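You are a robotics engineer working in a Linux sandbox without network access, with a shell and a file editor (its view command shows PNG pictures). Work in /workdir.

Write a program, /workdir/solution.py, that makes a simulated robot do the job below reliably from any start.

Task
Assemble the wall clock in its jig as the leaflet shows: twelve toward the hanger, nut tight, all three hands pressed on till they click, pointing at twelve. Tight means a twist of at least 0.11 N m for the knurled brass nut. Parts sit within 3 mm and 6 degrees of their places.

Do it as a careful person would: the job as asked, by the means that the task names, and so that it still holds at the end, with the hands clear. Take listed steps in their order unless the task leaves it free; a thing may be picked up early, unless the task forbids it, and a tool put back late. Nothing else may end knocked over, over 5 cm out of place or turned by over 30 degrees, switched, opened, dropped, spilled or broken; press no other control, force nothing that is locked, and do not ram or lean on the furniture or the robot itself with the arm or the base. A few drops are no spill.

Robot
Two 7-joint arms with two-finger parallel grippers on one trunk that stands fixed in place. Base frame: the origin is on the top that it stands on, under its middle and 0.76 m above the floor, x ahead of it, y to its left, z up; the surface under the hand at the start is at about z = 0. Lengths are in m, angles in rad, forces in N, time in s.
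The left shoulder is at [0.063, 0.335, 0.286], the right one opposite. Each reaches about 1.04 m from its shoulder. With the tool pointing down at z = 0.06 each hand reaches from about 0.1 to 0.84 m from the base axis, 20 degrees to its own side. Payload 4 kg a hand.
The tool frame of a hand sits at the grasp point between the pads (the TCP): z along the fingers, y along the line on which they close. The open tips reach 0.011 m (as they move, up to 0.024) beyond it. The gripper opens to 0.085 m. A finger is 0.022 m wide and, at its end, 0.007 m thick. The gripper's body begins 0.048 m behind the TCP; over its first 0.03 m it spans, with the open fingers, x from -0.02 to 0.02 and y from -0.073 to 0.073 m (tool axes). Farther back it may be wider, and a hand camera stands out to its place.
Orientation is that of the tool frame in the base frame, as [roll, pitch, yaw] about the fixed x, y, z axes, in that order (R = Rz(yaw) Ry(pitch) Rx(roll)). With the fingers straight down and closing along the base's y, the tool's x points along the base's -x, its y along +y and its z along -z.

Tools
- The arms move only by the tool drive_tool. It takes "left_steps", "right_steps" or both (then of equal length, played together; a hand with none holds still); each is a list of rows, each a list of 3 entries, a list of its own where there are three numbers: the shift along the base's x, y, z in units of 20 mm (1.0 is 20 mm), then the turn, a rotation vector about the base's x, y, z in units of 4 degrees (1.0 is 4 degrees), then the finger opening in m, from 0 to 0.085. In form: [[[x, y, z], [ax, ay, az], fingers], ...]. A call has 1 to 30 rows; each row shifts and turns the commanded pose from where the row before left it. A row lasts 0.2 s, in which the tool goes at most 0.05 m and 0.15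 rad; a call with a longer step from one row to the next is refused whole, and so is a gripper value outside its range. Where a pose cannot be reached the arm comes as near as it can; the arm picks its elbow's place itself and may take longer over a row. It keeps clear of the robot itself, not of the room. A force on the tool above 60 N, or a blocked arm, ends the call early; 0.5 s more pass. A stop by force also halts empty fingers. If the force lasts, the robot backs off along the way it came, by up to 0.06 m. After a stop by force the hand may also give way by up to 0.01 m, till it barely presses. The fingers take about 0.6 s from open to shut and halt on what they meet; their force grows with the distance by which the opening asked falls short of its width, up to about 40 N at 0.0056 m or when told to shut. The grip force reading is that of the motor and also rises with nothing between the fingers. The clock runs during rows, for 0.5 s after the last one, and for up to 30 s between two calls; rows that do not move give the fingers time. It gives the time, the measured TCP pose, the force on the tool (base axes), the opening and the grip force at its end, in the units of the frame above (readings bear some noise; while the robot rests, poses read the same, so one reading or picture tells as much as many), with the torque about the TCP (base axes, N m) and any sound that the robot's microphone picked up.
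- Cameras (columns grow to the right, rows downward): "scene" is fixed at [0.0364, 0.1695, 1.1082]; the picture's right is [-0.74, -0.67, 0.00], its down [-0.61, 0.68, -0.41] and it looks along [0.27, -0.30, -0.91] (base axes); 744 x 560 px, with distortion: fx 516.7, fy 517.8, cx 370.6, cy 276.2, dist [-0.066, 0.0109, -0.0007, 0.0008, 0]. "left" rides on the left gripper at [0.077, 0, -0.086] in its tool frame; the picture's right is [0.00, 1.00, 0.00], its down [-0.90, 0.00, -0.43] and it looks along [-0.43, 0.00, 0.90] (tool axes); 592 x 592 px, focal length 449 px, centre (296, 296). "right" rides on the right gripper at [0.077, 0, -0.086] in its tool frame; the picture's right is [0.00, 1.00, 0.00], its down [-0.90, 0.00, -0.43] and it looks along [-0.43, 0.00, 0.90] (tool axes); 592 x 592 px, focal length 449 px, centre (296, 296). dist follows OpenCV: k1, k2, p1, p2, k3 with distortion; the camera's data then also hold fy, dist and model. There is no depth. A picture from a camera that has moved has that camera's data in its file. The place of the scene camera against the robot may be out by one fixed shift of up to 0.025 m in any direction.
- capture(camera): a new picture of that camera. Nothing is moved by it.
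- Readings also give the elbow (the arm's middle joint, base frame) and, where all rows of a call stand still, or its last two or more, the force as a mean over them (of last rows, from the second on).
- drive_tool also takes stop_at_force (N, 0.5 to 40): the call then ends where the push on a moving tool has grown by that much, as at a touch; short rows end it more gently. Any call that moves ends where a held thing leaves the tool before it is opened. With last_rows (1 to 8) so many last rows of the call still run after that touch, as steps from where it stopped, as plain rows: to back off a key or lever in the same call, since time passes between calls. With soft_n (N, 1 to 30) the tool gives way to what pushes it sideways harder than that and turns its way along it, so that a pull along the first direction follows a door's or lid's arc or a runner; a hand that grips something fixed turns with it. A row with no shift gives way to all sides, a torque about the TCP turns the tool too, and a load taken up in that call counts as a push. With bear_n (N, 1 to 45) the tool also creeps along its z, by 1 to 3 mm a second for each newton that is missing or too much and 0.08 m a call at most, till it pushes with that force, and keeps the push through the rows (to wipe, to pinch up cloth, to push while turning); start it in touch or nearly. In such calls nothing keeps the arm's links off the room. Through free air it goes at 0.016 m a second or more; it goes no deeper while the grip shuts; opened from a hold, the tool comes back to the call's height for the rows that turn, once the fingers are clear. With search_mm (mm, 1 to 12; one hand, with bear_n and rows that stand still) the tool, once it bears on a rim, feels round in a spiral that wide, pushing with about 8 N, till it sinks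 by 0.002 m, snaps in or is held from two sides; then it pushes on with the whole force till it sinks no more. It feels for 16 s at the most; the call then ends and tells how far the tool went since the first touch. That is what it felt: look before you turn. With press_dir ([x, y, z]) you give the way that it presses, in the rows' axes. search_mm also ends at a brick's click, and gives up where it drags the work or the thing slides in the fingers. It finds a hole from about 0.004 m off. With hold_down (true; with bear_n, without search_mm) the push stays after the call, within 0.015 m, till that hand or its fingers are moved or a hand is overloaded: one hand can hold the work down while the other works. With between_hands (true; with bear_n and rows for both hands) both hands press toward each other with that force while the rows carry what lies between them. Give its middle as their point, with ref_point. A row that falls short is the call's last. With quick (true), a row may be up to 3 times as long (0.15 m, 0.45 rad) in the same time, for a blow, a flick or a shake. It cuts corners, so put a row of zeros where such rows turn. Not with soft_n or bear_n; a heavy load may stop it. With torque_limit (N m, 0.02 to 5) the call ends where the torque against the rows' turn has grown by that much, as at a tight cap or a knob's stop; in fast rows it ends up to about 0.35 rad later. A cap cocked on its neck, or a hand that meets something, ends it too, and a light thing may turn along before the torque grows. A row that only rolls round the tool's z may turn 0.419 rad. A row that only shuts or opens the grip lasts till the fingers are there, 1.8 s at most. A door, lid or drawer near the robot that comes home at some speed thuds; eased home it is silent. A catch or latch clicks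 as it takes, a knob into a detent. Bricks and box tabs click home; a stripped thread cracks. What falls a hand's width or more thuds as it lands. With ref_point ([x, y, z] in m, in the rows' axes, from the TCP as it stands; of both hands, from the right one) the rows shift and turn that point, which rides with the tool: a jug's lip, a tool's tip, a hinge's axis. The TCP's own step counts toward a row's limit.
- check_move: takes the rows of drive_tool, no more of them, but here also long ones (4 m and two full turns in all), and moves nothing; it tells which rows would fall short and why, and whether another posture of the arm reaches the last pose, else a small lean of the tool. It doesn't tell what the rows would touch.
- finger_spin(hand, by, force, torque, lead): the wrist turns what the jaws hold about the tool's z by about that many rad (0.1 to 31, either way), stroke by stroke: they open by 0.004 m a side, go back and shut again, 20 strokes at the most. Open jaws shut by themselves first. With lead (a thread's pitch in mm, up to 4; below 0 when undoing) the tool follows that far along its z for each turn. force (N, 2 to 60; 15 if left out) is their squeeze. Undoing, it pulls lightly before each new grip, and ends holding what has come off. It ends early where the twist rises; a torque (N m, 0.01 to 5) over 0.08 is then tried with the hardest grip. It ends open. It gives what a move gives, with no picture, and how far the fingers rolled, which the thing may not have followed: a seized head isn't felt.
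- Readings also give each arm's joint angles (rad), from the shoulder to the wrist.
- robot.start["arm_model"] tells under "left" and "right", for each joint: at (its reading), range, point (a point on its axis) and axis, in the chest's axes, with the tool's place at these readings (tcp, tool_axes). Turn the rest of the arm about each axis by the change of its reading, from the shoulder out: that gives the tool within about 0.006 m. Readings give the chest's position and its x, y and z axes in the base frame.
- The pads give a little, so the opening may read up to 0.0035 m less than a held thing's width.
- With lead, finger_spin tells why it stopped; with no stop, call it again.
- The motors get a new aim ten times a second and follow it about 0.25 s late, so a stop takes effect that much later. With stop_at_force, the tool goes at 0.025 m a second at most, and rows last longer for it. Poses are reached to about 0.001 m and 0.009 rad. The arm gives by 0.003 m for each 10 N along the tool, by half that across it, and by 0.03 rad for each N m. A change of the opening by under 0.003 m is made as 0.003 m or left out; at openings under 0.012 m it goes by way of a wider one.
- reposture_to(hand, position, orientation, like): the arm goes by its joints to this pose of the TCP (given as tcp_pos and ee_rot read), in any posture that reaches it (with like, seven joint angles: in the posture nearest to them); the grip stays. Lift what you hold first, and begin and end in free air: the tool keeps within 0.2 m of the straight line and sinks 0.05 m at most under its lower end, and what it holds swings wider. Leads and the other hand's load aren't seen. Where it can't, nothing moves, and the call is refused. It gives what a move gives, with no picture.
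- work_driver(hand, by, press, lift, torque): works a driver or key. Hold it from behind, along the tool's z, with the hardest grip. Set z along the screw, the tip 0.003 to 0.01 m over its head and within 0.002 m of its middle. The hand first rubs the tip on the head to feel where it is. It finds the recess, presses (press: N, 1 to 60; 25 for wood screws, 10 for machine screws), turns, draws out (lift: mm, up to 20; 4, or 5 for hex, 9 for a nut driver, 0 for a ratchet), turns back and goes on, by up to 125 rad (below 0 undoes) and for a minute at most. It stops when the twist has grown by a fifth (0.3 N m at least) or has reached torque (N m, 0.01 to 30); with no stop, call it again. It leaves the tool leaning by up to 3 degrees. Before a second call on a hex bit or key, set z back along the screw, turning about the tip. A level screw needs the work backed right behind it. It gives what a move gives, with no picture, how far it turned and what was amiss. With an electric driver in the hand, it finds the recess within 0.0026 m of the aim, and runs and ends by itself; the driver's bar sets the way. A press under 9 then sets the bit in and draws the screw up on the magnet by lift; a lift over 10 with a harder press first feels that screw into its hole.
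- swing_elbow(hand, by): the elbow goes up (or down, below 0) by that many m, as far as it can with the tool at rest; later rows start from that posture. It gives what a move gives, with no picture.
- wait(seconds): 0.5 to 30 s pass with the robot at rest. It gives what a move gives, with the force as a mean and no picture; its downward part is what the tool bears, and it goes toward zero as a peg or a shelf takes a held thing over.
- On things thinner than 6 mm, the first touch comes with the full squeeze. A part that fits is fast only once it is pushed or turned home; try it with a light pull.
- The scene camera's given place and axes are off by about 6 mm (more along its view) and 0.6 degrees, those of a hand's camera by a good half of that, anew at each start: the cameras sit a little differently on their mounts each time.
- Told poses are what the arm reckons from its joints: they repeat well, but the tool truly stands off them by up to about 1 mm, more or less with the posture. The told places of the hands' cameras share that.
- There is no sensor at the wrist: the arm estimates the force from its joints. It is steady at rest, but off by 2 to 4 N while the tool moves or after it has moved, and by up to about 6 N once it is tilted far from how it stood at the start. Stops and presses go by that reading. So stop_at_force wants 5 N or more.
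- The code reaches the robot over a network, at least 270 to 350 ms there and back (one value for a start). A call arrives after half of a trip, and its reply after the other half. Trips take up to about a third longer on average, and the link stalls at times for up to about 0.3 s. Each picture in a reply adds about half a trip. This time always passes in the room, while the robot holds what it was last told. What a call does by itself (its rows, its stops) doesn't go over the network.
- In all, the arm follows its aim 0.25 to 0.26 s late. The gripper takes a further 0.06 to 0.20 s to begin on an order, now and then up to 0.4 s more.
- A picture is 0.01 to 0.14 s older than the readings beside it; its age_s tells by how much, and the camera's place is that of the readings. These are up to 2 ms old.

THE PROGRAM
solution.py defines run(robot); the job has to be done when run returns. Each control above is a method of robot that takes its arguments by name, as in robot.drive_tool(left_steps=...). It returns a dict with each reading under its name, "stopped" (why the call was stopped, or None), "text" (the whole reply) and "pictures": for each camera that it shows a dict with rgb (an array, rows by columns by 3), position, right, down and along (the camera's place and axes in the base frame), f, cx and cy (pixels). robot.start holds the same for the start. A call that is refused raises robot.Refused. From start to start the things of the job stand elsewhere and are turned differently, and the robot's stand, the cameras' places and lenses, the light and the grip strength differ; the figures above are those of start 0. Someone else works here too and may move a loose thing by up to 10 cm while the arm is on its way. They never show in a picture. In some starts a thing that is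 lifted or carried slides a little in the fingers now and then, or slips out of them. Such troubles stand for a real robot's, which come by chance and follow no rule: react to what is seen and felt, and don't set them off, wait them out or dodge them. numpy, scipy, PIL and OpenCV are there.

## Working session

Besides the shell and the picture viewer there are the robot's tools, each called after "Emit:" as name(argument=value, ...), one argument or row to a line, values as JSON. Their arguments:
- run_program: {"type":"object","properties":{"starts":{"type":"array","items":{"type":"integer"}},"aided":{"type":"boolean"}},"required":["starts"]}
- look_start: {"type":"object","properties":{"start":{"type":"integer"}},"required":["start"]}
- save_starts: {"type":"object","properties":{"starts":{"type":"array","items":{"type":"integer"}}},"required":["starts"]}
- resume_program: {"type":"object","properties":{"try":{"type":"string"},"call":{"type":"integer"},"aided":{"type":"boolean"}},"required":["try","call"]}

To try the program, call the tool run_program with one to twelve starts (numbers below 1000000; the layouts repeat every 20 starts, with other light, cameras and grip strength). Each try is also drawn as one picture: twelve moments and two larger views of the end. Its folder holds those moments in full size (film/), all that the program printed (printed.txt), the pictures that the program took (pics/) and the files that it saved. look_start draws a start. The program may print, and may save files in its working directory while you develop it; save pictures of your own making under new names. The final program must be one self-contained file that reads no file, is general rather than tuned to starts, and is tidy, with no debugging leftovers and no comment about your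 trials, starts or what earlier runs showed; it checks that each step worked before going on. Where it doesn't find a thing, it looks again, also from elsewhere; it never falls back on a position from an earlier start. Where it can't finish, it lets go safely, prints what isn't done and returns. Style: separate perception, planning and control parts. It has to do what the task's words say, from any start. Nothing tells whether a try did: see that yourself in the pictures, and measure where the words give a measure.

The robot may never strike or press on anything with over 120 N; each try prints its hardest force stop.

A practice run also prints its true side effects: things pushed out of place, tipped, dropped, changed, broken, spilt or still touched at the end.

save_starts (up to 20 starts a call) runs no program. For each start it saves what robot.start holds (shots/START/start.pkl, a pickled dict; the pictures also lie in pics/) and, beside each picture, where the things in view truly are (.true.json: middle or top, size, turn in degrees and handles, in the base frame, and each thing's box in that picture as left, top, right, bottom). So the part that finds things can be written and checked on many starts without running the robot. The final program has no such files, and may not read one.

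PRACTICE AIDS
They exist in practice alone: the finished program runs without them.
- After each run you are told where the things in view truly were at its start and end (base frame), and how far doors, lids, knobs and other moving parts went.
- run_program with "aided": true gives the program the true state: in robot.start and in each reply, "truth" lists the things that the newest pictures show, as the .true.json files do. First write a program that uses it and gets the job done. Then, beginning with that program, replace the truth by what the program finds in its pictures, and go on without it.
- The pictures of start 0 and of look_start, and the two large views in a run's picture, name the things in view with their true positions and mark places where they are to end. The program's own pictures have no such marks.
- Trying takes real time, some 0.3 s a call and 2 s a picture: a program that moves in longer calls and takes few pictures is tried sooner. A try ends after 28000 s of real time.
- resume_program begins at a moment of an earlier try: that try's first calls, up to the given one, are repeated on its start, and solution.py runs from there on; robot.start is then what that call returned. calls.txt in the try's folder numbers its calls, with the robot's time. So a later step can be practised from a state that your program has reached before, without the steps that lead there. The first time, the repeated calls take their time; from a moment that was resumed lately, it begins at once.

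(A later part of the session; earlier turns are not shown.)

Emit:
run_program(
  starts=[700,701,702,703,704,705,706,707,709,710],
  aided=true,
)

```text
start 700: the program ran to its end; ended at 124 s after 66 calls; force stops 0; side effects: none; picture: runs/037_start700/film.png
truly, at the start (base frame, m): rubber gasket middle [0.357, -0.055, 0.054], turned -90.0 degrees; berry clock dial middle [0.305, 0.28, 0.057], turned -55.0 degrees; steel washer middle [0.357, -0.12, 0.053], turned -90.0 degrees; knurled brass nut middle [0.357, -0.182, 0.054], turned -90.0 degrees; hour hand middle [0.261, -0.055, 0.057], turned -90.0 degrees; minute hand middle [0.271, -0.119, 0.057], turned -90.0 degrees; second hand middle [0.272, -0.182, 0.058], turned -90.0 degrees; drying box plug middle [0.42, -0.498, 0.16], turned -180.0 degrees; leaflet middle [0.63, -0.165, 0.373], turned -90.0 degrees; drying box door middle [0.501, -0.126, 0.127], turned to 0.0 degrees (shut 0.0, open 110.0); drying box knob middle [0.494, -0.304, 0.08], turned to -35.0 degrees (shut -35.0, open 35.0); press screw middle [0.72, 0.27, 0.203], turned to 0.0 degrees (shut 0.0, open 1620.0); drying box cord middle [0.472, -0.44, 0.031]; press ram middle [0.72, 0.25, 0.101], slid to 0.0 (shut 0.0, open 0.036); clock movement middle [0.318, 0.08, 0.066], turned -90.0 degrees; press plate middle [0.72, 0.25, 0.069], slid to -0.0 (shut 0.0, open 0.014)
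truly, at the end (base frame, m): rubber gasket middle [0.318, 0.081, 0.059], turned -87.0 degrees; berry clock dial middle [0.305, 0.28, 0.057], turned -51.0 degrees; steel washer middle [0.381, -0.116, 0.053], turned -86.0 degrees; knurled brass nut middle [0.385, -0.178, 0.054], turned -86.0 degrees; hour hand middle [0.282, -0.057, 0.057], turned -86.0 degrees; minute hand middle [0.296, -0.119, 0.057], turned -86.0 degrees; second hand middle [0.3, -0.183, 0.058], turned -86.0 degrees; clock movement middle [0.33, 0.082, 0.066], turned -86.0 degrees; clock work board middle [0.318, 0.081, 0.03], turned -86.0 degrees; leaflet middle [0.63, -0.165, 0.373], turned -90.0 degrees; drying box door middle [0.501, -0.126, 0.127], turned to 0.0 degrees (shut 0.0, open 110.0)
truly, parts that move: drying box door turns from 0 (shut) to 110 (open) degrees: 0 at the start, 0 to 0 on the way, 0 at the end; drying box knob turns from -35 (shut) to 35 (open) degrees: -35 at the start, -35 to -35 on the way, -35 at the end; press screw turns from 0 (shut) to 1620 (open) degrees: 0 at the start, 0 to 0 on the way, 0 at the end; press ram slides from 0 (shut) to 36 (open) mm: 0 at the start, 0 to 0 on the way, 0 at the end; press plate slides from 0 (shut) to 14 (open) mm: -0 at the start, -0 to -0 on the way, -0 at the end
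Stopped: the arm fell short
Not fitted: gasket, dial, washer, nut, hour hand, minute hand, second hand

start 701: the program ran to its end; ended at 158 s after 82 calls; force stops 0; side effects: none; picture: runs/037_start701/film.png
truly, at the start (base frame, m): rubber gasket middle [0.357, -0.005, 0.054], turned -90.0 degrees; berry clock dial middle [0.305, 0.33, 0.057], turned -55.0 degrees; steel washer middle [0.357, -0.07, 0.053], turned -90.0 degrees; knurled brass nut middle [0.357, -0.132, 0.054], turned -90.0 degrees; hour hand middle [0.26, -0.005, 0.057], turned -90.0 degrees; minute hand middle [0.271, -0.069, 0.057], turned -90.0 degrees; second hand middle [0.271, -0.132, 0.058], turned -90.0 degrees; drying box door middle [0.501, -0.076, 0.127], turned to 0.0 degrees (shut 0.0, open 110.0); drying box knob middle [0.494, -0.254, 0.08], turned to -35.0 degrees (shut -35.0, open 35.0); leaflet middle [0.63, -0.115, 0.373], turned -90.0 degrees; drying box plug middle [0.42, -0.448, 0.16], turned 180.0 degrees; drying box cord middle [0.471, -0.39, 0.031]; clock movement middle [0.318, 0.13, 0.066], turned -90.0 degrees; press screw middle [0.72, 0.319, 0.203], turned to 0.0 degrees (shut 0.0, open 1620.0); clock work board middle [0.305, 0.13, 0.03], turned -90.0 degrees; press ram middle [0.72, 0.3, 0.101], slid to 0.0 (shut 0.0, open 0.036)
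truly, at the end (base frame, m): berry clock dial middle [0.306, 0.129, 0.067], turned -88.0 degrees; steel washer middle [0.357, -0.07, 0.053], turned -90.0 degrees; knurled brass nut middle [0.357, -0.132, 0.054], turned -90.0 degrees; hour hand middle [0.261, -0.005, 0.057], turned -90.0 degrees; minute hand middle [0.271, -0.069, 0.057], turned -90.0 degrees; second hand middle [0.271, -0.132, 0.058], turned -90.0 degrees; clock movement middle [0.319, 0.129, 0.066], turned -90.0 degrees; clock work board middle [0.305, 0.13, 0.03], turned -90.0 degrees; drying box door middle [0.501, -0.076, 0.127], turned to 0.0 degrees (shut 0.0, open 110.0); leaflet middle [0.63, -0.115, 0.373], turned -90.0 degrees
truly, parts that move: drying box door turns from 0 (shut) to 110 (open) degrees: 0 at the start, 0 to 0 on the way, 0 at the end; drying box knob turns from -35 (shut) to 35 (open) degrees: -35 at the start, -35 to -35 on the way, -35 at the end; press screw turns from 0 (shut) to 1620 (open) degrees: 0 at the start, 0 to 0 on the way, 0 at the end; press ram slides from 0 (shut) to 36 (open) mm: 0 at the start, 0 to 0 on the way, 0 at the end; press plate slides from 0 (shut) to 14 (open) mm: -0 at the start, -0 to -0 on the way, -0 at the end; kitchen scale tare button slides from 0 (shut) to 2 (open) mm: -0 at the start, -0 to -0 on the way, -0 at the end
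Stopped: the arm fell short
Not fitted: gasket, dial, washer, nut, hour hand, minute hand, second hand

start 702: the program ran to its end; ended at 74 s after 41 calls; force stops 0; side effects: none; picture: runs/037_start702/film.png
truly, at the start (base frame, m): rubber gasket middle [0.307, -0.005, 0.054], turned -90.0 degrees; berry clock dial middle [0.255, 0.33, 0.057], turned -55.0 degrees; steel washer middle [0.307, -0.07, 0.053], turned -90.0 degrees; knurled brass nut middle [0.307, -0.132, 0.054], turned -90.0 degrees; hour hand middle [0.211, -0.005, 0.057], turned -90.0 degrees; minute hand middle [0.221, -0.069, 0.057], turned -90.0 degrees; second hand middle [0.222, -0.132, 0.058], turned -90.0 degrees; leaflet middle [0.58, -0.115, 0.373], turned -90.0 degrees; drying box plug middle [0.37, -0.448, 0.16], turned -180.0 degrees; drying box knob middle [0.444, -0.254, 0.08], turned to -35.0 degrees (shut -35.0, open 35.0); drying box door middle [0.451, -0.076, 0.127], turned to 0.0 degrees (shut 0.0, open 110.0); clock movement middle [0.268, 0.13, 0.066], turned -90.0 degrees; clock work board middle [0.255, 0.13, 0.03], turned -90.0 degrees; drying box cord middle [0.422, -0.39, 0.031]; press screw middle [0.67, 0.32, 0.203], turned to 0.0 degrees (shut 0.0, open 1620.0); press ram middle [0.67, 0.3, 0.101], slid to 0.0 (shut 0.0, open 0.036)
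truly, at the end (base frame, m): rubber gasket middle [0.307, -0.005, 0.054], turned -90.0 degrees; berry clock dial middle [0.255, 0.33, 0.057], turned -55.0 degrees; steel washer middle [0.307, -0.07, 0.053], turned -90.0 degrees; knurled brass nut middle [0.307, -0.132, 0.054], turned -90.0 degrees; hour hand middle [0.211, -0.005, 0.057], turned -90.0 degrees; minute hand middle [0.221, -0.068, 0.057], turned -90.0 degrees; second hand middle [0.222, -0.132, 0.058], turned -90.0 degrees; clock movement middle [0.268, 0.13, 0.066], turned -90.0 degrees; clock work board middle [0.255, 0.13, 0.03], turned -90.0 degrees; drying box door middle [0.451, -0.076, 0.127], turned to 0.0 degrees (shut 0.0, open 110.0); leaflet middle [0.58, -0.115, 0.373], turned -90.0 degrees
truly, parts that move: drying box knob turns from -35 (shut) to 35 (open) degrees: -35 at the start, -35 to -35 on the way, -35 at the end; drying box door turns from 0 (shut) to 110 (open) degrees: 0 at the start, 0 to 0 on the way, 0 at the end; press screw turns from 0 (shut) to 1620 (open) degrees: 0 at the start, 0 to 0 on the way, 0 at the end; press ram slides from 0 (shut) to 36 (open) mm: 0 at the start, 0 to 0 on the way, 0 at the end; press plate slides from 0 (shut) to 14 (open) mm: -0 at the start, -0 to -0 on the way, -0 at the end
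Stopped: the arm fell short
Not fitted: gasket, dial, washer, nut, hour hand, minute hand, second hand

start 703: the program ran to its end; ended at 84 s after 44 calls; force stops 0; side effects: none; picture: runs/037_start703/film.png
truly, at the start (base frame, m): rubber gasket middle [0.307, -0.055, 0.054], turned -90.0 degrees; berry clock dial middle [0.255, 0.28, 0.057], turned -55.0 degrees; steel washer middle [0.307, -0.12, 0.053], turned -90.0 degrees; knurled brass nut middle [0.307, -0.182, 0.054], turned -90.0 degrees; hour hand middle [0.211, -0.055, 0.057], turned -90.0 degrees; minute hand middle [0.221, -0.119, 0.057], turned -90.0 degrees; second hand middle [0.222, -0.182, 0.058], turned -90.0 degrees; drying box plug middle [0.37, -0.498, 0.16], turned -180.0 degrees; leaflet middle [0.58, -0.165, 0.373], turned -90.0 degrees; drying box knob middle [0.444, -0.304, 0.08], turned to -35.0 degrees (shut -35.0, open 35.0); drying box door middle [0.451, -0.126, 0.127], turned to 0.0 degrees (shut 0.0, open 110.0); drying box cord middle [0.422, -0.44, 0.031]; press screw middle [0.67, 0.27, 0.203], turned to 0.0 degrees (shut 0.0, open 1620.0); clock movement middle [0.268, 0.08, 0.066], turned -90.0 degrees; press ram middle [0.67, 0.25, 0.101], slid to 0.0 (shut 0.0, open 0.036); clock work board middle [0.255, 0.08, 0.03], turned -90.0 degrees
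truly, at the end (base frame, m): rubber gasket middle [0.327, -0.051, 0.054], turned -87.0 degrees; berry clock dial middle [0.256, 0.28, 0.057], turned -52.0 degrees; steel washer middle [0.331, -0.116, 0.053], turned -87.0 degrees; knurled brass nut middle [0.334, -0.178, 0.054], turned -87.0 degrees; hour hand middle [0.231, -0.056, 0.057], turned -87.0 degrees; minute hand middle [0.245, -0.119, 0.057], turned -87.0 degrees; second hand middle [0.25, -0.183, 0.058], turned -87.0 degrees; clock movement middle [0.28, 0.081, 0.066], turned -87.0 degrees; clock work board middle [0.268, 0.081, 0.03], turned -87.0 degrees; leaflet middle [0.58, -0.165, 0.373], turned -90.0 degrees; drying box door middle [0.451, -0.126, 0.127], turned to 0.0 degrees (shut 0.0, open 110.0)
truly, parts that move: drying box knob turns from -35 (shut) to 35 (open) degrees: -35 at the start, -35 to -35 on the way, -35 at the end; drying box door turns from 0 (shut) to 110 (open) degrees: 0 at the start, 0 to 0 on the way, 0 at the end; press screw turns from 0 (shut) to 1620 (open) degrees: 0 at the start, 0 to 0 on the way, 0 at the end; press ram slides from 0 (shut) to 36 (open) mm: 0 at the start, 0 to 0 on the way, 0 at the end; press plate slides from 0 (shut) to 14 (open) mm: -0 at the start, -0 to -0 on the way, -0 at the end
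Stopped: the arm fell short
Not fitted: gasket, dial, washer, nut, hour hand, minute hand, second hand

start 704: the program ran to its end; ended at 923 s after 360 calls; force stops 0; side effects: none; picture: runs/037_start704/film.png
truly, at the start (base frame, m): rubber gasket middle [0.307, -0.005, 0.054], turned -90.0 degrees; berry clock dial middle [0.255, 0.33, 0.057], turned -55.0 degrees; steel washer middle [0.307, -0.07, 0.053], turned -90.0 degrees; knurled brass nut middle [0.307, -0.132, 0.054], turned -90.0 degrees; hour hand middle [0.21, -0.005, 0.057], turned -90.0 degrees; minute hand middle [0.221, -0.069, 0.057], turned -90.0 degrees; second hand middle [0.221, -0.132, 0.058], turned -90.0 degrees; leaflet middle [0.58, -0.115, 0.373], turned -90.0 degrees; drying box knob middle [0.444, -0.254, 0.08], turned to -35.0 degrees (shut -35.0, open 35.0); drying box door middle [0.451, -0.076, 0.127], turned to 0.0 degrees (shut 0.0, open 110.0); drying box plug middle [0.37, -0.448, 0.16], turned 180.0 degrees; press screw middle [0.67, 0.319, 0.203], turned to 0.0 degrees (shut 0.0, open 1620.0); clock movement middle [0.268, 0.13, 0.066], turned -90.0 degrees; drying box cord middle [0.421, -0.39, 0.031]; clock work board middle [0.255, 0.13, 0.03], turned -90.0 degrees; press ram middle [0.67, 0.3, 0.101], slid to 0.0 (shut 0.0, open 0.036)
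truly, at the end (base frame, m): berry clock dial middle [0.256, 0.129, 0.067], turned -88.0 degrees; steel washer middle [0.255, 0.129, 0.066], turned -90.0 degrees; knurled brass nut middle [0.255, 0.13, 0.071], turned -124.0 degrees; hour hand middle [0.273, 0.13, 0.079], turned -88.0 degrees; minute hand middle [0.283, 0.13, 0.085], turned -90.0 degrees; second hand middle [0.284, 0.13, 0.092], turned -89.0 degrees; clock work board middle [0.255, 0.13, 0.03], turned -90.0 degrees; drying box door middle [0.451, -0.076, 0.127], turned to 0.0 degrees (shut 0.0, open 110.0); leaflet middle [0.58, -0.115, 0.373], turned -90.0 degrees
truly, parts that move: drying box knob turns from -35 (shut) to 35 (open) degrees: -35 at the start, -35 to -35 on the way, -35 at the end; drying box door turns from 0 (shut) to 110 (open) degrees: 0 at the start, 0 to 0 on the way, 0 at the end; press screw turns from 0 (shut) to 1620 (open) degrees: 0 at the start, 0 to 0 on the way, 0 at the end; press ram slides from 0 (shut) to 36 (open) mm: 0 at the start, 0 to 0 on the way, 0 at the end; press plate slides from 0 (shut) to 14 (open) mm: -0 at the start, -0 to -0 on the way, -0 at the end; kitchen scale tare button slides from 0 (shut) to 2 (open) mm: -0 at the start, -0 to -0 on the way, -0 at the end
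The clock is assembled.

start 705: the program ran to its end; ended at 1161 s after 386 calls; force stops 0; side effects: none; picture: runs/037_start705/film.png
truly, at the start (base frame, m): rubber gasket middle [0.357, -0.005, 0.054], turned -90.0 degrees; berry clock dial middle [0.305, 0.33, 0.057], turned -55.0 degrees; steel washer middle [0.357, -0.07, 0.053], turned -90.0 degrees; knurled brass nut middle [0.357, -0.132, 0.054], turned -90.0 degrees; hour hand middle [0.26, -0.005, 0.057], turned -90.0 degrees; minute hand middle [0.271, -0.069, 0.057], turned -90.0 degrees; second hand middle [0.271, -0.132, 0.058], turned -90.0 degrees; leaflet middle [0.63, -0.115, 0.373], turned -90.0 degrees; drying box door middle [0.501, -0.076, 0.127], turned to 0.0 degrees (shut 0.0, open 110.0); drying box knob middle [0.494, -0.254, 0.08], turned to -35.0 degrees (shut -35.0, open 35.0); clock movement middle [0.318, 0.13, 0.066], turned -90.0 degrees; drying box plug middle [0.42, -0.448, 0.16], turned 180.0 degrees; clock work board middle [0.305, 0.13, 0.03], turned -90.0 degrees; press screw middle [0.72, 0.319, 0.203], turned to 0.0 degrees (shut 0.0, open 1620.0); drying box cord middle [0.471, -0.39, 0.031]; press ram middle [0.72, 0.3, 0.101], slid to 0.0 (shut 0.0, open 0.036)
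truly, at the end (base frame, m): berry clock dial middle [0.305, 0.13, 0.067], turned -94.0 degrees; steel washer middle [0.305, 0.13, 0.066], turned -97.0 degrees; knurled brass nut middle [0.305, 0.13, 0.071], turned -113.0 degrees; hour hand middle [0.261, -0.005, 0.057], turned -90.0 degrees; minute hand middle [0.271, -0.069, 0.057], turned -90.0 degrees; second hand middle [0.271, -0.132, 0.058], turned -90.0 degrees; clock movement middle [0.318, 0.13, 0.066], turned -91.0 degrees; clock work board middle [0.305, 0.13, 0.03], turned -90.0 degrees; drying box door middle [0.501, -0.076, 0.127], turned to 0.0 degrees (shut 0.0, open 110.0); leaflet middle [0.63, -0.115, 0.373], turned -90.0 degrees; mixing cup middle [0.432, 0.508, 0.035], turned -90.0 degrees; drying box knob middle [0.494, -0.254, 0.08], turned to -35.0 degrees (shut -35.0, open 35.0); bead bowl middle [0.55, 0.49, 0.023], turned -90.0 degrees; press ram middle [0.72, 0.3, 0.101], slid to 0.0 (shut 0.0, open 0.036); press plate middle [0.72, 0.3, 0.069], slid to -0.0 (shut 0.0, open 0.014)
truly, parts that move: drying box door turns from 0 (shut) to 110 (open) degrees: 0 at the start, 0 to 0 on the way, 0 at the end; drying box knob turns from -35 (shut) to 35 (open) degrees: -35 at the start, -35 to -35 on the way, -35 at the end; press screw turns from 0 (shut) to 1620 (open) degrees: 0 at the start, 0 to 0 on the way, 0 at the end; press ram slides from 0 (shut) to 36 (open) mm: 0 at the start, 0 to 0 on the way, 0 at the end; press plate slides from 0 (shut) to 14 (open) mm: -0 at the start, -0 to -0 on the way, -0 at the end
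Traceback (most recent call last):
  File "solution.py", line 2016, in run
    try: _run(_Spy(robot))
         ~~~~^^^^^^^^^^^^^
  File "solution.py", line 1915, in run
    assembler.assemble()
    ~~~~~~~~~~~~~~~~~~^^
  File "solution.py", line 1995, in _lab
    s.fit_part(p); print('OK',p.name)
    ~~~~~~~~~~^^^
  File "solution.py", line 1594, in fit_part
    step(part)
    ~~~~^^^^^^
  File "solution.py", line 1872, in tighten_nut
    stops = stops + 1 if self.turn_nut(angle, NUT_TORQUE) else 0
                         ~~~~~~~~~~~~~^^^^^^^^^^^^^^^^^^^
  File "solution.py", line 1975, in logged
    r=old(a,t); _say('SPIN %.2f %.2f'%(a,t),r,s.arm.last_spin,tr()); return r
  File "solution.py", line 1852, in turn_nut
    arm.grip(NUT.width + 12)
    ~~~~~~~~^^^^^^^^^^^^^^^^
  File "solution.py", line 1177, in grip
    self.drive([np.zeros(6)] * 2)
    ~~~~~~~~~~^^^^^^^^^^^^^^^^^^^
  File "solution.py", line 1139, in drive
    self.reply = self.robot.drive_tool(**{self.side + "_steps": rows}, **options)
                 ~~~~~~~~~~~~~~~~~~~~~^^^^^^^^^^^^^^^^^^^^^^^^^^^^^^^^^^^^^^^^^^^
  File "solution.py", line 1940, in f
    if _CTX['clock']>_LIMIT[0] or time.process_time()>_LIMIT[1]: raise RuntimeError('out of time')
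                                                                 ^^^^^^^^^^^^^^^^^^^^^^^^^^^^^^^^^
RuntimeError: out of time

start 706: the program ran to its end; ended at 985 s after 400 calls; force stops 0; side effects: none; picture: runs/037_start706/film.png
truly, at the start (base frame, m): rubber gasket middle [0.307, -0.005, 0.054], turned -90.0 degrees; berry clock dial middle [0.255, 0.33, 0.057], turned -55.0 degrees; steel washer middle [0.307, -0.07, 0.053], turned -90.0 degrees; knurled brass nut middle [0.307, -0.132, 0.054], turned -90.0 degrees; hour hand middle [0.21, -0.005, 0.057], turned -90.0 degrees; minute hand middle [0.221, -0.069, 0.057], turned -90.0 degrees; second hand middle [0.221, -0.132, 0.058], turned -90.0 degrees; leaflet middle [0.58, -0.115, 0.373], turned -90.0 degrees; drying box knob middle [0.444, -0.254, 0.08], turned to -35.0 degrees (shut -35.0, open 35.0); drying box door middle [0.451, -0.076, 0.127], turned to 0.0 degrees (shut 0.0, open 110.0); drying box plug middle [0.37, -0.448, 0.16], turned 180.0 degrees; drying box cord middle [0.421, -0.39, 0.031]; press screw middle [0.67, 0.319, 0.203], turned to 0.0 degrees (shut 0.0, open 1620.0); clock movement middle [0.268, 0.13, 0.066], turned -90.0 degrees; clock work board middle [0.255, 0.13, 0.03], turned -90.0 degrees; press ram middle [0.67, 0.3, 0.101], slid to 0.0 (shut 0.0, open 0.036)
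truly, at the end (base frame, m): berry clock dial middle [0.255, 0.131, 0.067], turned -90.0 degrees; steel washer middle [0.255, 0.131, 0.066], turned -92.0 degrees; knurled brass nut middle [0.255, 0.13, 0.071], turned -123.0 degrees; hour hand middle [0.273, 0.13, 0.079], turned -90.0 degrees; minute hand middle [0.283, 0.131, 0.085], turned -90.0 degrees; second hand middle [0.284, 0.131, 0.092], turned -90.0 degrees; clock work board middle [0.255, 0.13, 0.03], turned -90.0 degrees; drying box door middle [0.451, -0.076, 0.127], turned to 0.0 degrees (shut 0.0, open 110.0); leaflet middle [0.58, -0.115, 0.373], turned -90.0 degrees
truly, parts that move: drying box knob turns from -35 (shut) to 35 (open) degrees: -35 at the start, -35 to -35 on the way, -35 at the end; drying box door turns from 0 (shut) to 110 (open) degrees: 0 at the start, 0 to 0 on the way, 0 at the end; press screw turns from 0 (shut) to 1620 (open) degrees: 0 at the start, 0 to 0 on the way, 0 at the end; press ram slides from 0 (shut) to 36 (open) mm: 0 at the start, 0 to 0 on the way, 0 at the end; press plate slides from 0 (shut) to 14 (open) mm: -0 at the start, -0 to -0 on the way, -0 at the end
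The clock is assembled.

start 707: the program ran to its end; ended at 85 s after 44 calls; force stops 0; side effects: none; picture: runs/037_start707/film.png
truly, at the start (base frame, m): rubber gasket middle [0.307, -0.005, 0.054], turned -90.0 degrees; berry clock dial middle [0.255, 0.33, 0.057], turned -55.0 degrees; steel washer middle [0.307, -0.07, 0.053], turned -90.0 degrees; knurled brass nut middle [0.307, -0.132, 0.054], turned -90.0 degrees; hour hand middle [0.21, -0.005, 0.057], turned -90.0 degrees; minute hand middle [0.221, -0.069, 0.057], turned -90.0 degrees; second hand middle [0.221, -0.132, 0.058], turned -90.0 degrees; leaflet middle [0.58, -0.115, 0.373], turned -90.0 degrees; drying box door middle [0.451, -0.076, 0.127], turned to 0.0 degrees (shut 0.0, open 110.0); drying box knob middle [0.444, -0.254, 0.08], turned to -35.0 degrees (shut -35.0, open 35.0); drying box plug middle [0.37, -0.448, 0.16], turned 180.0 degrees; press screw middle [0.67, 0.319, 0.203], turned to 0.0 degrees (shut 0.0, open 1620.0); clock movement middle [0.268, 0.13, 0.066], turned -90.0 degrees; press ram middle [0.67, 0.3, 0.101], slid to 0.0 (shut 0.0, open 0.036); clock work board middle [0.255, 0.13, 0.03], turned -90.0 degrees; drying box cord middle [0.421, -0.39, 0.031]
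truly, at the end (base frame, m): rubber gasket middle [0.326, -0.001, 0.054], turned -88.0 degrees; berry clock dial middle [0.26, 0.331, 0.057], turned -53.0 degrees; steel washer middle [0.328, -0.066, 0.053], turned -88.0 degrees; knurled brass nut middle [0.331, -0.128, 0.054], turned -88.0 degrees; hour hand middle [0.23, -0.005, 0.057], turned -88.0 degrees; minute hand middle [0.243, -0.068, 0.057], turned -88.0 degrees; second hand middle [0.246, -0.131, 0.058], turned -87.0 degrees; clock movement middle [0.282, 0.132, 0.066], turned -88.0 degrees; clock work board middle [0.269, 0.131, 0.03], turned -88.0 degrees; drying box door middle [0.451, -0.076, 0.127], turned to 0.0 degrees (shut 0.0, open 110.0); leaflet middle [0.58, -0.115, 0.373], turned -90.0 degrees
truly, parts that move: drying box door turns from 0 (shut) to 110 (open) degrees: 0 at the start, 0 to 0 on the way, 0 at the end; drying box knob turns from -35 (shut) to 35 (open) degrees: -35 at the start, -35 to -35 on the way, -35 at the end; press screw turns from 0 (shut) to 1620 (open) degrees: 0 at the start, 0 to 0 on the way, 0 at the end; press ram slides from 0 (shut) to 36 (open) mm: 0 at the start, 0 to 0 on the way, 0 at the end; press plate slides from 0 (shut) to 14 (open) mm: -0 at the start, -0 to -0 on the way, -0 at the end; kitchen scale tare button slides from 0 (shut) to 2 (open) mm: -0 at the start, -0 to -0 on the way, -0 at the end
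Stopped: the arm fell short
Not fitted: gasket, dial, washer, nut, hour hand, minute hand, second hand

start 709: the program ran to its end; ended at 130 s after 65 calls; force stops 0; side effects: none; picture: runs/037_start709/film.png
truly, at the start (base frame, m): rubber gasket middle [0.307, -0.005, 0.054], turned -90.0 degrees; berry clock dial middle [0.255, 0.33, 0.057], turned -55.0 degrees; steel washer middle [0.307, -0.07, 0.053], turned -90.0 degrees; knurled brass nut middle [0.307, -0.132, 0.054], turned -90.0 degrees; hour hand middle [0.21, -0.005, 0.057], turned -90.0 degrees; minute hand middle [0.221, -0.069, 0.057], turned -90.0 degrees; second hand middle [0.221, -0.132, 0.058], turned -90.0 degrees; leaflet middle [0.58, -0.115, 0.373], turned -90.0 degrees; drying box door middle [0.451, -0.076, 0.127], turned to 0.0 degrees (shut 0.0, open 110.0); drying box knob middle [0.444, -0.254, 0.08], turned to -35.0 degrees (shut -35.0, open 35.0); drying box plug middle [0.37, -0.448, 0.16], turned 180.0 degrees; clock movement middle [0.268, 0.13, 0.066], turned -90.0 degrees; clock work board middle [0.255, 0.13, 0.03], turned -90.0 degrees; drying box cord middle [0.421, -0.39, 0.031]; press screw middle [0.67, 0.319, 0.203], turned to 0.0 degrees (shut 0.0, open 1620.0)
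truly, at the end (base frame, m): rubber gasket middle [0.264, 0.13, 0.059], turned -87.0 degrees; berry clock dial middle [0.255, 0.33, 0.057], turned -52.0 degrees; steel washer middle [0.325, -0.067, 0.053], turned -87.0 degrees; knurled brass nut middle [0.328, -0.129, 0.054], turned -87.0 degrees; hour hand middle [0.227, -0.007, 0.057], turned -87.0 degrees; minute hand middle [0.24, -0.07, 0.057], turned -87.0 degrees; second hand middle [0.243, -0.133, 0.058], turned -87.0 degrees; clock movement middle [0.277, 0.131, 0.066], turned -87.0 degrees; clock work board middle [0.265, 0.13, 0.03], turned -87.0 degrees; leaflet middle [0.58, -0.115, 0.373], turned -90.0 degrees; drying box door middle [0.451, -0.076, 0.127], turned to 0.0 degrees (shut 0.0, open 110.0)
truly, parts that move: drying box door turns from 0 (shut) to 110 (open) degrees: 0 at the start, 0 to 0 on the way, 0 at the end; drying box knob turns from -35 (shut) to 35 (open) degrees: -35 at the start, -35 to -35 on the way, -35 at the end; press screw turns from 0 (shut) to 1620 (open) degrees: 0 at the start, 0 to 0 on the way, 0 at the end; press plate slides from 0 (shut) to 14 (open) mm: -0 at the start, -0 to -0 on the way, -0 at the end
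Stopped: the arm fell short
Not fitted: gasket, dial, washer, nut, hour hand, minute hand, second hand

start 710: the program ran to its end; ended at 177 s after 94 calls; force stops 0; side effects: none; picture: runs/037_start710/film.png
truly, at the start (base frame, m): rubber gasket middle [0.357, -0.055, 0.054], turned -90.0 degrees; berry clock dial middle [0.305, 0.28, 0.057], turned -55.0 degrees; steel washer middle [0.357, -0.12, 0.053], turned -90.0 degrees; knurled brass nut middle [0.357, -0.182, 0.054], turned -90.0 degrees; hour hand middle [0.261, -0.055, 0.057], turned -90.0 degrees; minute hand middle [0.271, -0.119, 0.057], turned -90.0 degrees; second hand middle [0.272, -0.182, 0.058], turned -90.0 degrees; drying box plug middle [0.42, -0.498, 0.16], turned -180.0 degrees; leaflet middle [0.63, -0.165, 0.373], turned -90.0 degrees; drying box knob middle [0.494, -0.304, 0.08], turned to -35.0 degrees (shut -35.0, open 35.0); drying box door middle [0.501, -0.126, 0.127], turned to 0.0 degrees (shut 0.0, open 110.0); drying box cord middle [0.472, -0.44, 0.031]; clock movement middle [0.318, 0.08, 0.066], turned -90.0 degrees; press screw middle [0.72, 0.27, 0.203], turned to 0.0 degrees (shut 0.0, open 1620.0); clock work board middle [0.305, 0.08, 0.03], turned -90.0 degrees; press ram middle [0.72, 0.25, 0.101], slid to 0.0 (shut 0.0, open 0.036)
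truly, at the end (base frame, m): berry clock dial middle [0.305, 0.08, 0.067], turned -88.0 degrees; steel washer middle [0.357, -0.12, 0.053], turned -90.0 degrees; knurled brass nut middle [0.357, -0.182, 0.054], turned -90.0 degrees; hour hand middle [0.261, -0.055, 0.057], turned -90.0 degrees; minute hand middle [0.271, -0.119, 0.057], turned -90.0 degrees; second hand middle [0.272, -0.182, 0.058], turned -90.0 degrees; clock movement middle [0.318, 0.08, 0.066], turned -90.0 degrees; clock work board middle [0.305, 0.08, 0.03], turned -90.0 degrees; leaflet middle [0.63, -0.165, 0.373], turned -90.0 degrees; drying box door middle [0.501, -0.126, 0.127], turned to 0.0 degrees (shut 0.0, open 110.0)
truly, parts that move: drying box knob turns from -35 (shut) to 35 (open) degrees: -35 at the start, -35 to -35 on the way, -35 at the end; drying box door turns from 0 (shut) to 110 (open) degrees: 0 at the start, 0 to 0 on the way, 0 at the end; press screw turns from 0 (shut) to 1620 (open) degrees: 0 at the start, 0 to 0 on the way, 0 at the end; press ram slides from 0 (shut) to 36 (open) mm: 0 at the start, 0 to 0 on the way, 0 at the end; press plate slides from 0 (shut) to 14 (open) mm: -0 at the start, -0 to -0 on the way, -0 at the end
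Stopped: the arm fell short
Not fitted: gasket, dial, washer, nut, hour hand, minute hand, second hand
```

```bash
cd /workdir; grep "SPIN\|dial skew\|>>\|confirm nut" runs/037_start705/dbg.txt | cut -c1-220 | head -100
```

```text
[93 c53 p18] >> OK gasket
[137 c74 p24]  dial skew 2.0  TRUE [305. 130.] z60 h2 t0
[137 c74 p24] >> OK dial
[176 c94 p30] >> OK washer
[217 c115 p36]  confirm nut 2 [304.7 130.4  73.3] t[1. 1.] h0.6 0.50  TRUE [305. 129.] z73 h0 t0
[281 c122 p37] SPIN 12.57 0.21 False (['12.566', '5'], None) nut yaw -89.0 z [0.071, 0.079] dial -88.0 mov -91.0
[348 c130 p38] SPIN 12.57 0.21 False (['12.566', '5'], None) nut yaw -90.0 z [0.069, 0.077] dial -91.0 mov -91.0
[403 c138 p39] SPIN 10.77 0.21 False (['10.769', '4'], None) nut yaw 13.0 z [0.067, 0.075] dial -93.0 mov -91.0
[415 c143 p41]  dial skew -3.2  TRUE [305. 129.] z60 h-3 t0
[415 c143 p41]  confirm nut 2 [304.4 130.9  67.4] t[1. 0.] h-0.1 0.45  TRUE [305. 130.] z67 h103 t0
[430 c149 p43]  confirm nut 2 [304.1 130.9  67.5] t[1. 0.] h-0.1 0.45  TRUE [305. 130.] z67 h103 t0
[448 c156 p44] SPIN -1.57 0.42 False (['-1.571', '2'], None) nut yaw 103.0 z [0.067, 0.075] dial -92.0 mov -89.0
[456 c161 p46]  dial skew -1.7  TRUE [305. 129.] z60 h-2 t0
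[481 c174 p49]  dial skew -0.4  TRUE [305. 130.] z60 h0 t0
[481 c174 p49]  confirm nut 2 [304.1 131.1  67.6] t[1. 2.] h0.0 0.45  TRUE [305. 130.] z67 h-167 t0
[513 c181 p50] SPIN 9.95 0.21 True (['3.107', '3'], None) nut yaw -105.0 z [0.067, 0.075] dial -91.0 mov -90.0
[544 c189 p51] SPIN 0.60 0.21 False (['0.593', '2'], None) nut yaw -109.0 z [0.067, 0.075] dial -92.0 mov -91.0
[589 c196 p52] SPIN 9.15 0.21 False (['9.146', '4'], None) nut yaw -109.0 z [0.067, 0.075] dial -92.0 mov -91.0
[599 c201 p54]  dial skew -2.3  TRUE [305. 130.] z60 h-2 t0
[599 c201 p54]  confirm nut 2 [304.2 131.   66.9] t[2. 1.] h-0.1 0.43  TRUE [305. 130.] z67 h-19 t0
[615 c207 p56]  confirm nut 2 [304.1 131.3  66.9] t[ 3. -0.] h-0.1 0.44  TRUE [305. 130.] z67 h-19 t0
[641 c214 p57] SPIN 6.28 0.21 True (['0.367', '2'], None) nut yaw -108.0 z [0.067, 0.075] dial -91.0 mov -90.0
[665 c221 p58] SPIN 0.60 0.21 False (['0.593', '2'], None) nut yaw -110.0 z [0.067, 0.075] dial -93.0 mov -91.0
[689 c228 p59] SPIN 5.48 0.21 True (['0.855', '2'], None) nut yaw -110.0 z [0.067, 0.075] dial -92.0 mov -90.0
[712 c235 p60] SPIN 0.60 0.21 False (['0.593', '2'], None) nut yaw -112.0 z [0.067, 0.075] dial -93.0 mov -91.0
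[741 c242 p61] SPIN 4.68 0.21 False (['1.728', '2'], None) nut yaw -111.0 z [0.067, 0.075] dial -92.0 mov -90.0
[749 c247 p63]  confirm nut 2 [304.5 131.9  66.5] t[ 1. -1.] h0.0 0.42  TRUE [305. 130.] z67 h-21 t0
[764 c253 p65]  confirm nut 2 [304.3 131.9  66.8] t[ 1. -1.] h0.1 0.41  TRUE [305. 130.] z67 h-21 t0
[813 c260 p66] SPIN 6.28 0.21 False (['4.73', '3'], None) nut yaw -113.0 z [0.067, 0.075] dial -93.0 mov -90.0
[822 c265 p68]  dial skew -3.2  TRUE [305. 130.] z60 h-3 t0
[822 c265 p68]  confirm nut 2 [304.1 131.7  66.8] t[ 1. -0.] h-0.1 0.42  TRUE [305. 130.] z67 h-23 t0
[837 c271 p70]  confirm nut 2 [303.8 131.8  66.8] t[ 2. -2.] h0.0 0.43  TRUE [305. 130.] z67 h-23 t0
[855 c278 p71] SPIN -1.57 0.42 False (['-1.571', '2'], None) nut yaw -111.0 z [0.067, 0.075] dial -92.0 mov -89.0
[863 c283 p73]  dial skew -1.7  TRUE [305. 130.] z60 h-2 t0
[888 c296 p76]  confirm nut 2 [304.2 131.4  66.6] t[ 2. -1.] h0.2 0.42  TRUE [305. 130.] z67 h-21 t0
[937 c303 p77] SPIN 6.28 0.21 False (['4.73', '3'], None) nut yaw -114.0 z [0.067, 0.075] dial -93.0 mov -90.0
[945 c308 p79]  dial skew -3.2  TRUE [305. 130.] z60 h-3 t0
[945 c308 p79]  confirm nut 2 [303.8 131.7  66.8] t[1. 0.] h-0.1 0.42  TRUE [305. 130.] z67 h-24 t0
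[961 c314 p81]  confirm nut 2 [303.9 131.7  66.8] t[ 1. -1.] h0.1 0.40  TRUE [305. 130.] z67 h-24 t0
[980 c321 p82] SPIN -1.57 0.42 False (['-1.571', '2'], None) nut yaw -111.0 z [0.067, 0.075] dial -92.0 mov -89.0
[988 c326 p84]  dial skew -1.9  TRUE [305. 130.] z60 h-2 t0
[1012 c339 p87]  confirm nut 2 [304.4 131.4  66.6] t[ 2. -1.] h0.1 0.42  TRUE [305. 130.] z67 h-21 t0
[1051 c346 p88] SPIN 6.28 0.21 False (['4.712', '2'], None) nut yaw -114.0 z [0.067, 0.075] dial -94.0 mov -90.0
[1060 c351 p90]  dial skew -3.7  TRUE [305. 130.] z60 h-4 t0
[1060 c351 p90]  confirm nut 2 [304.4 131.5  66.6] t[ 1. -0.] h-0.1 0.42  TRUE [305. 130.] z67 h-24 t0
[1075 c357 p92]  confirm nut 2 [304.3 131.5  66.8] t[ 2. -0.] h-0.1 0.43  TRUE [305. 130.] z67 h-24 t0
[1094 c364 p93] SPIN -1.57 0.42 False (['-1.571', '2'], None) nut yaw -112.0 z [0.067, 0.075] dial -92.0 mov -89.0
[1102 c369 p95]  dial skew -1.9  TRUE [305. 130.] z60 h-2 t0
[1126 c382 p98]  confirm nut 2 [304.3 131.3  66.4] t[ 2. -1.] h-0.0 0.42  TRUE [305. 130.] z67 h-22 t0
```

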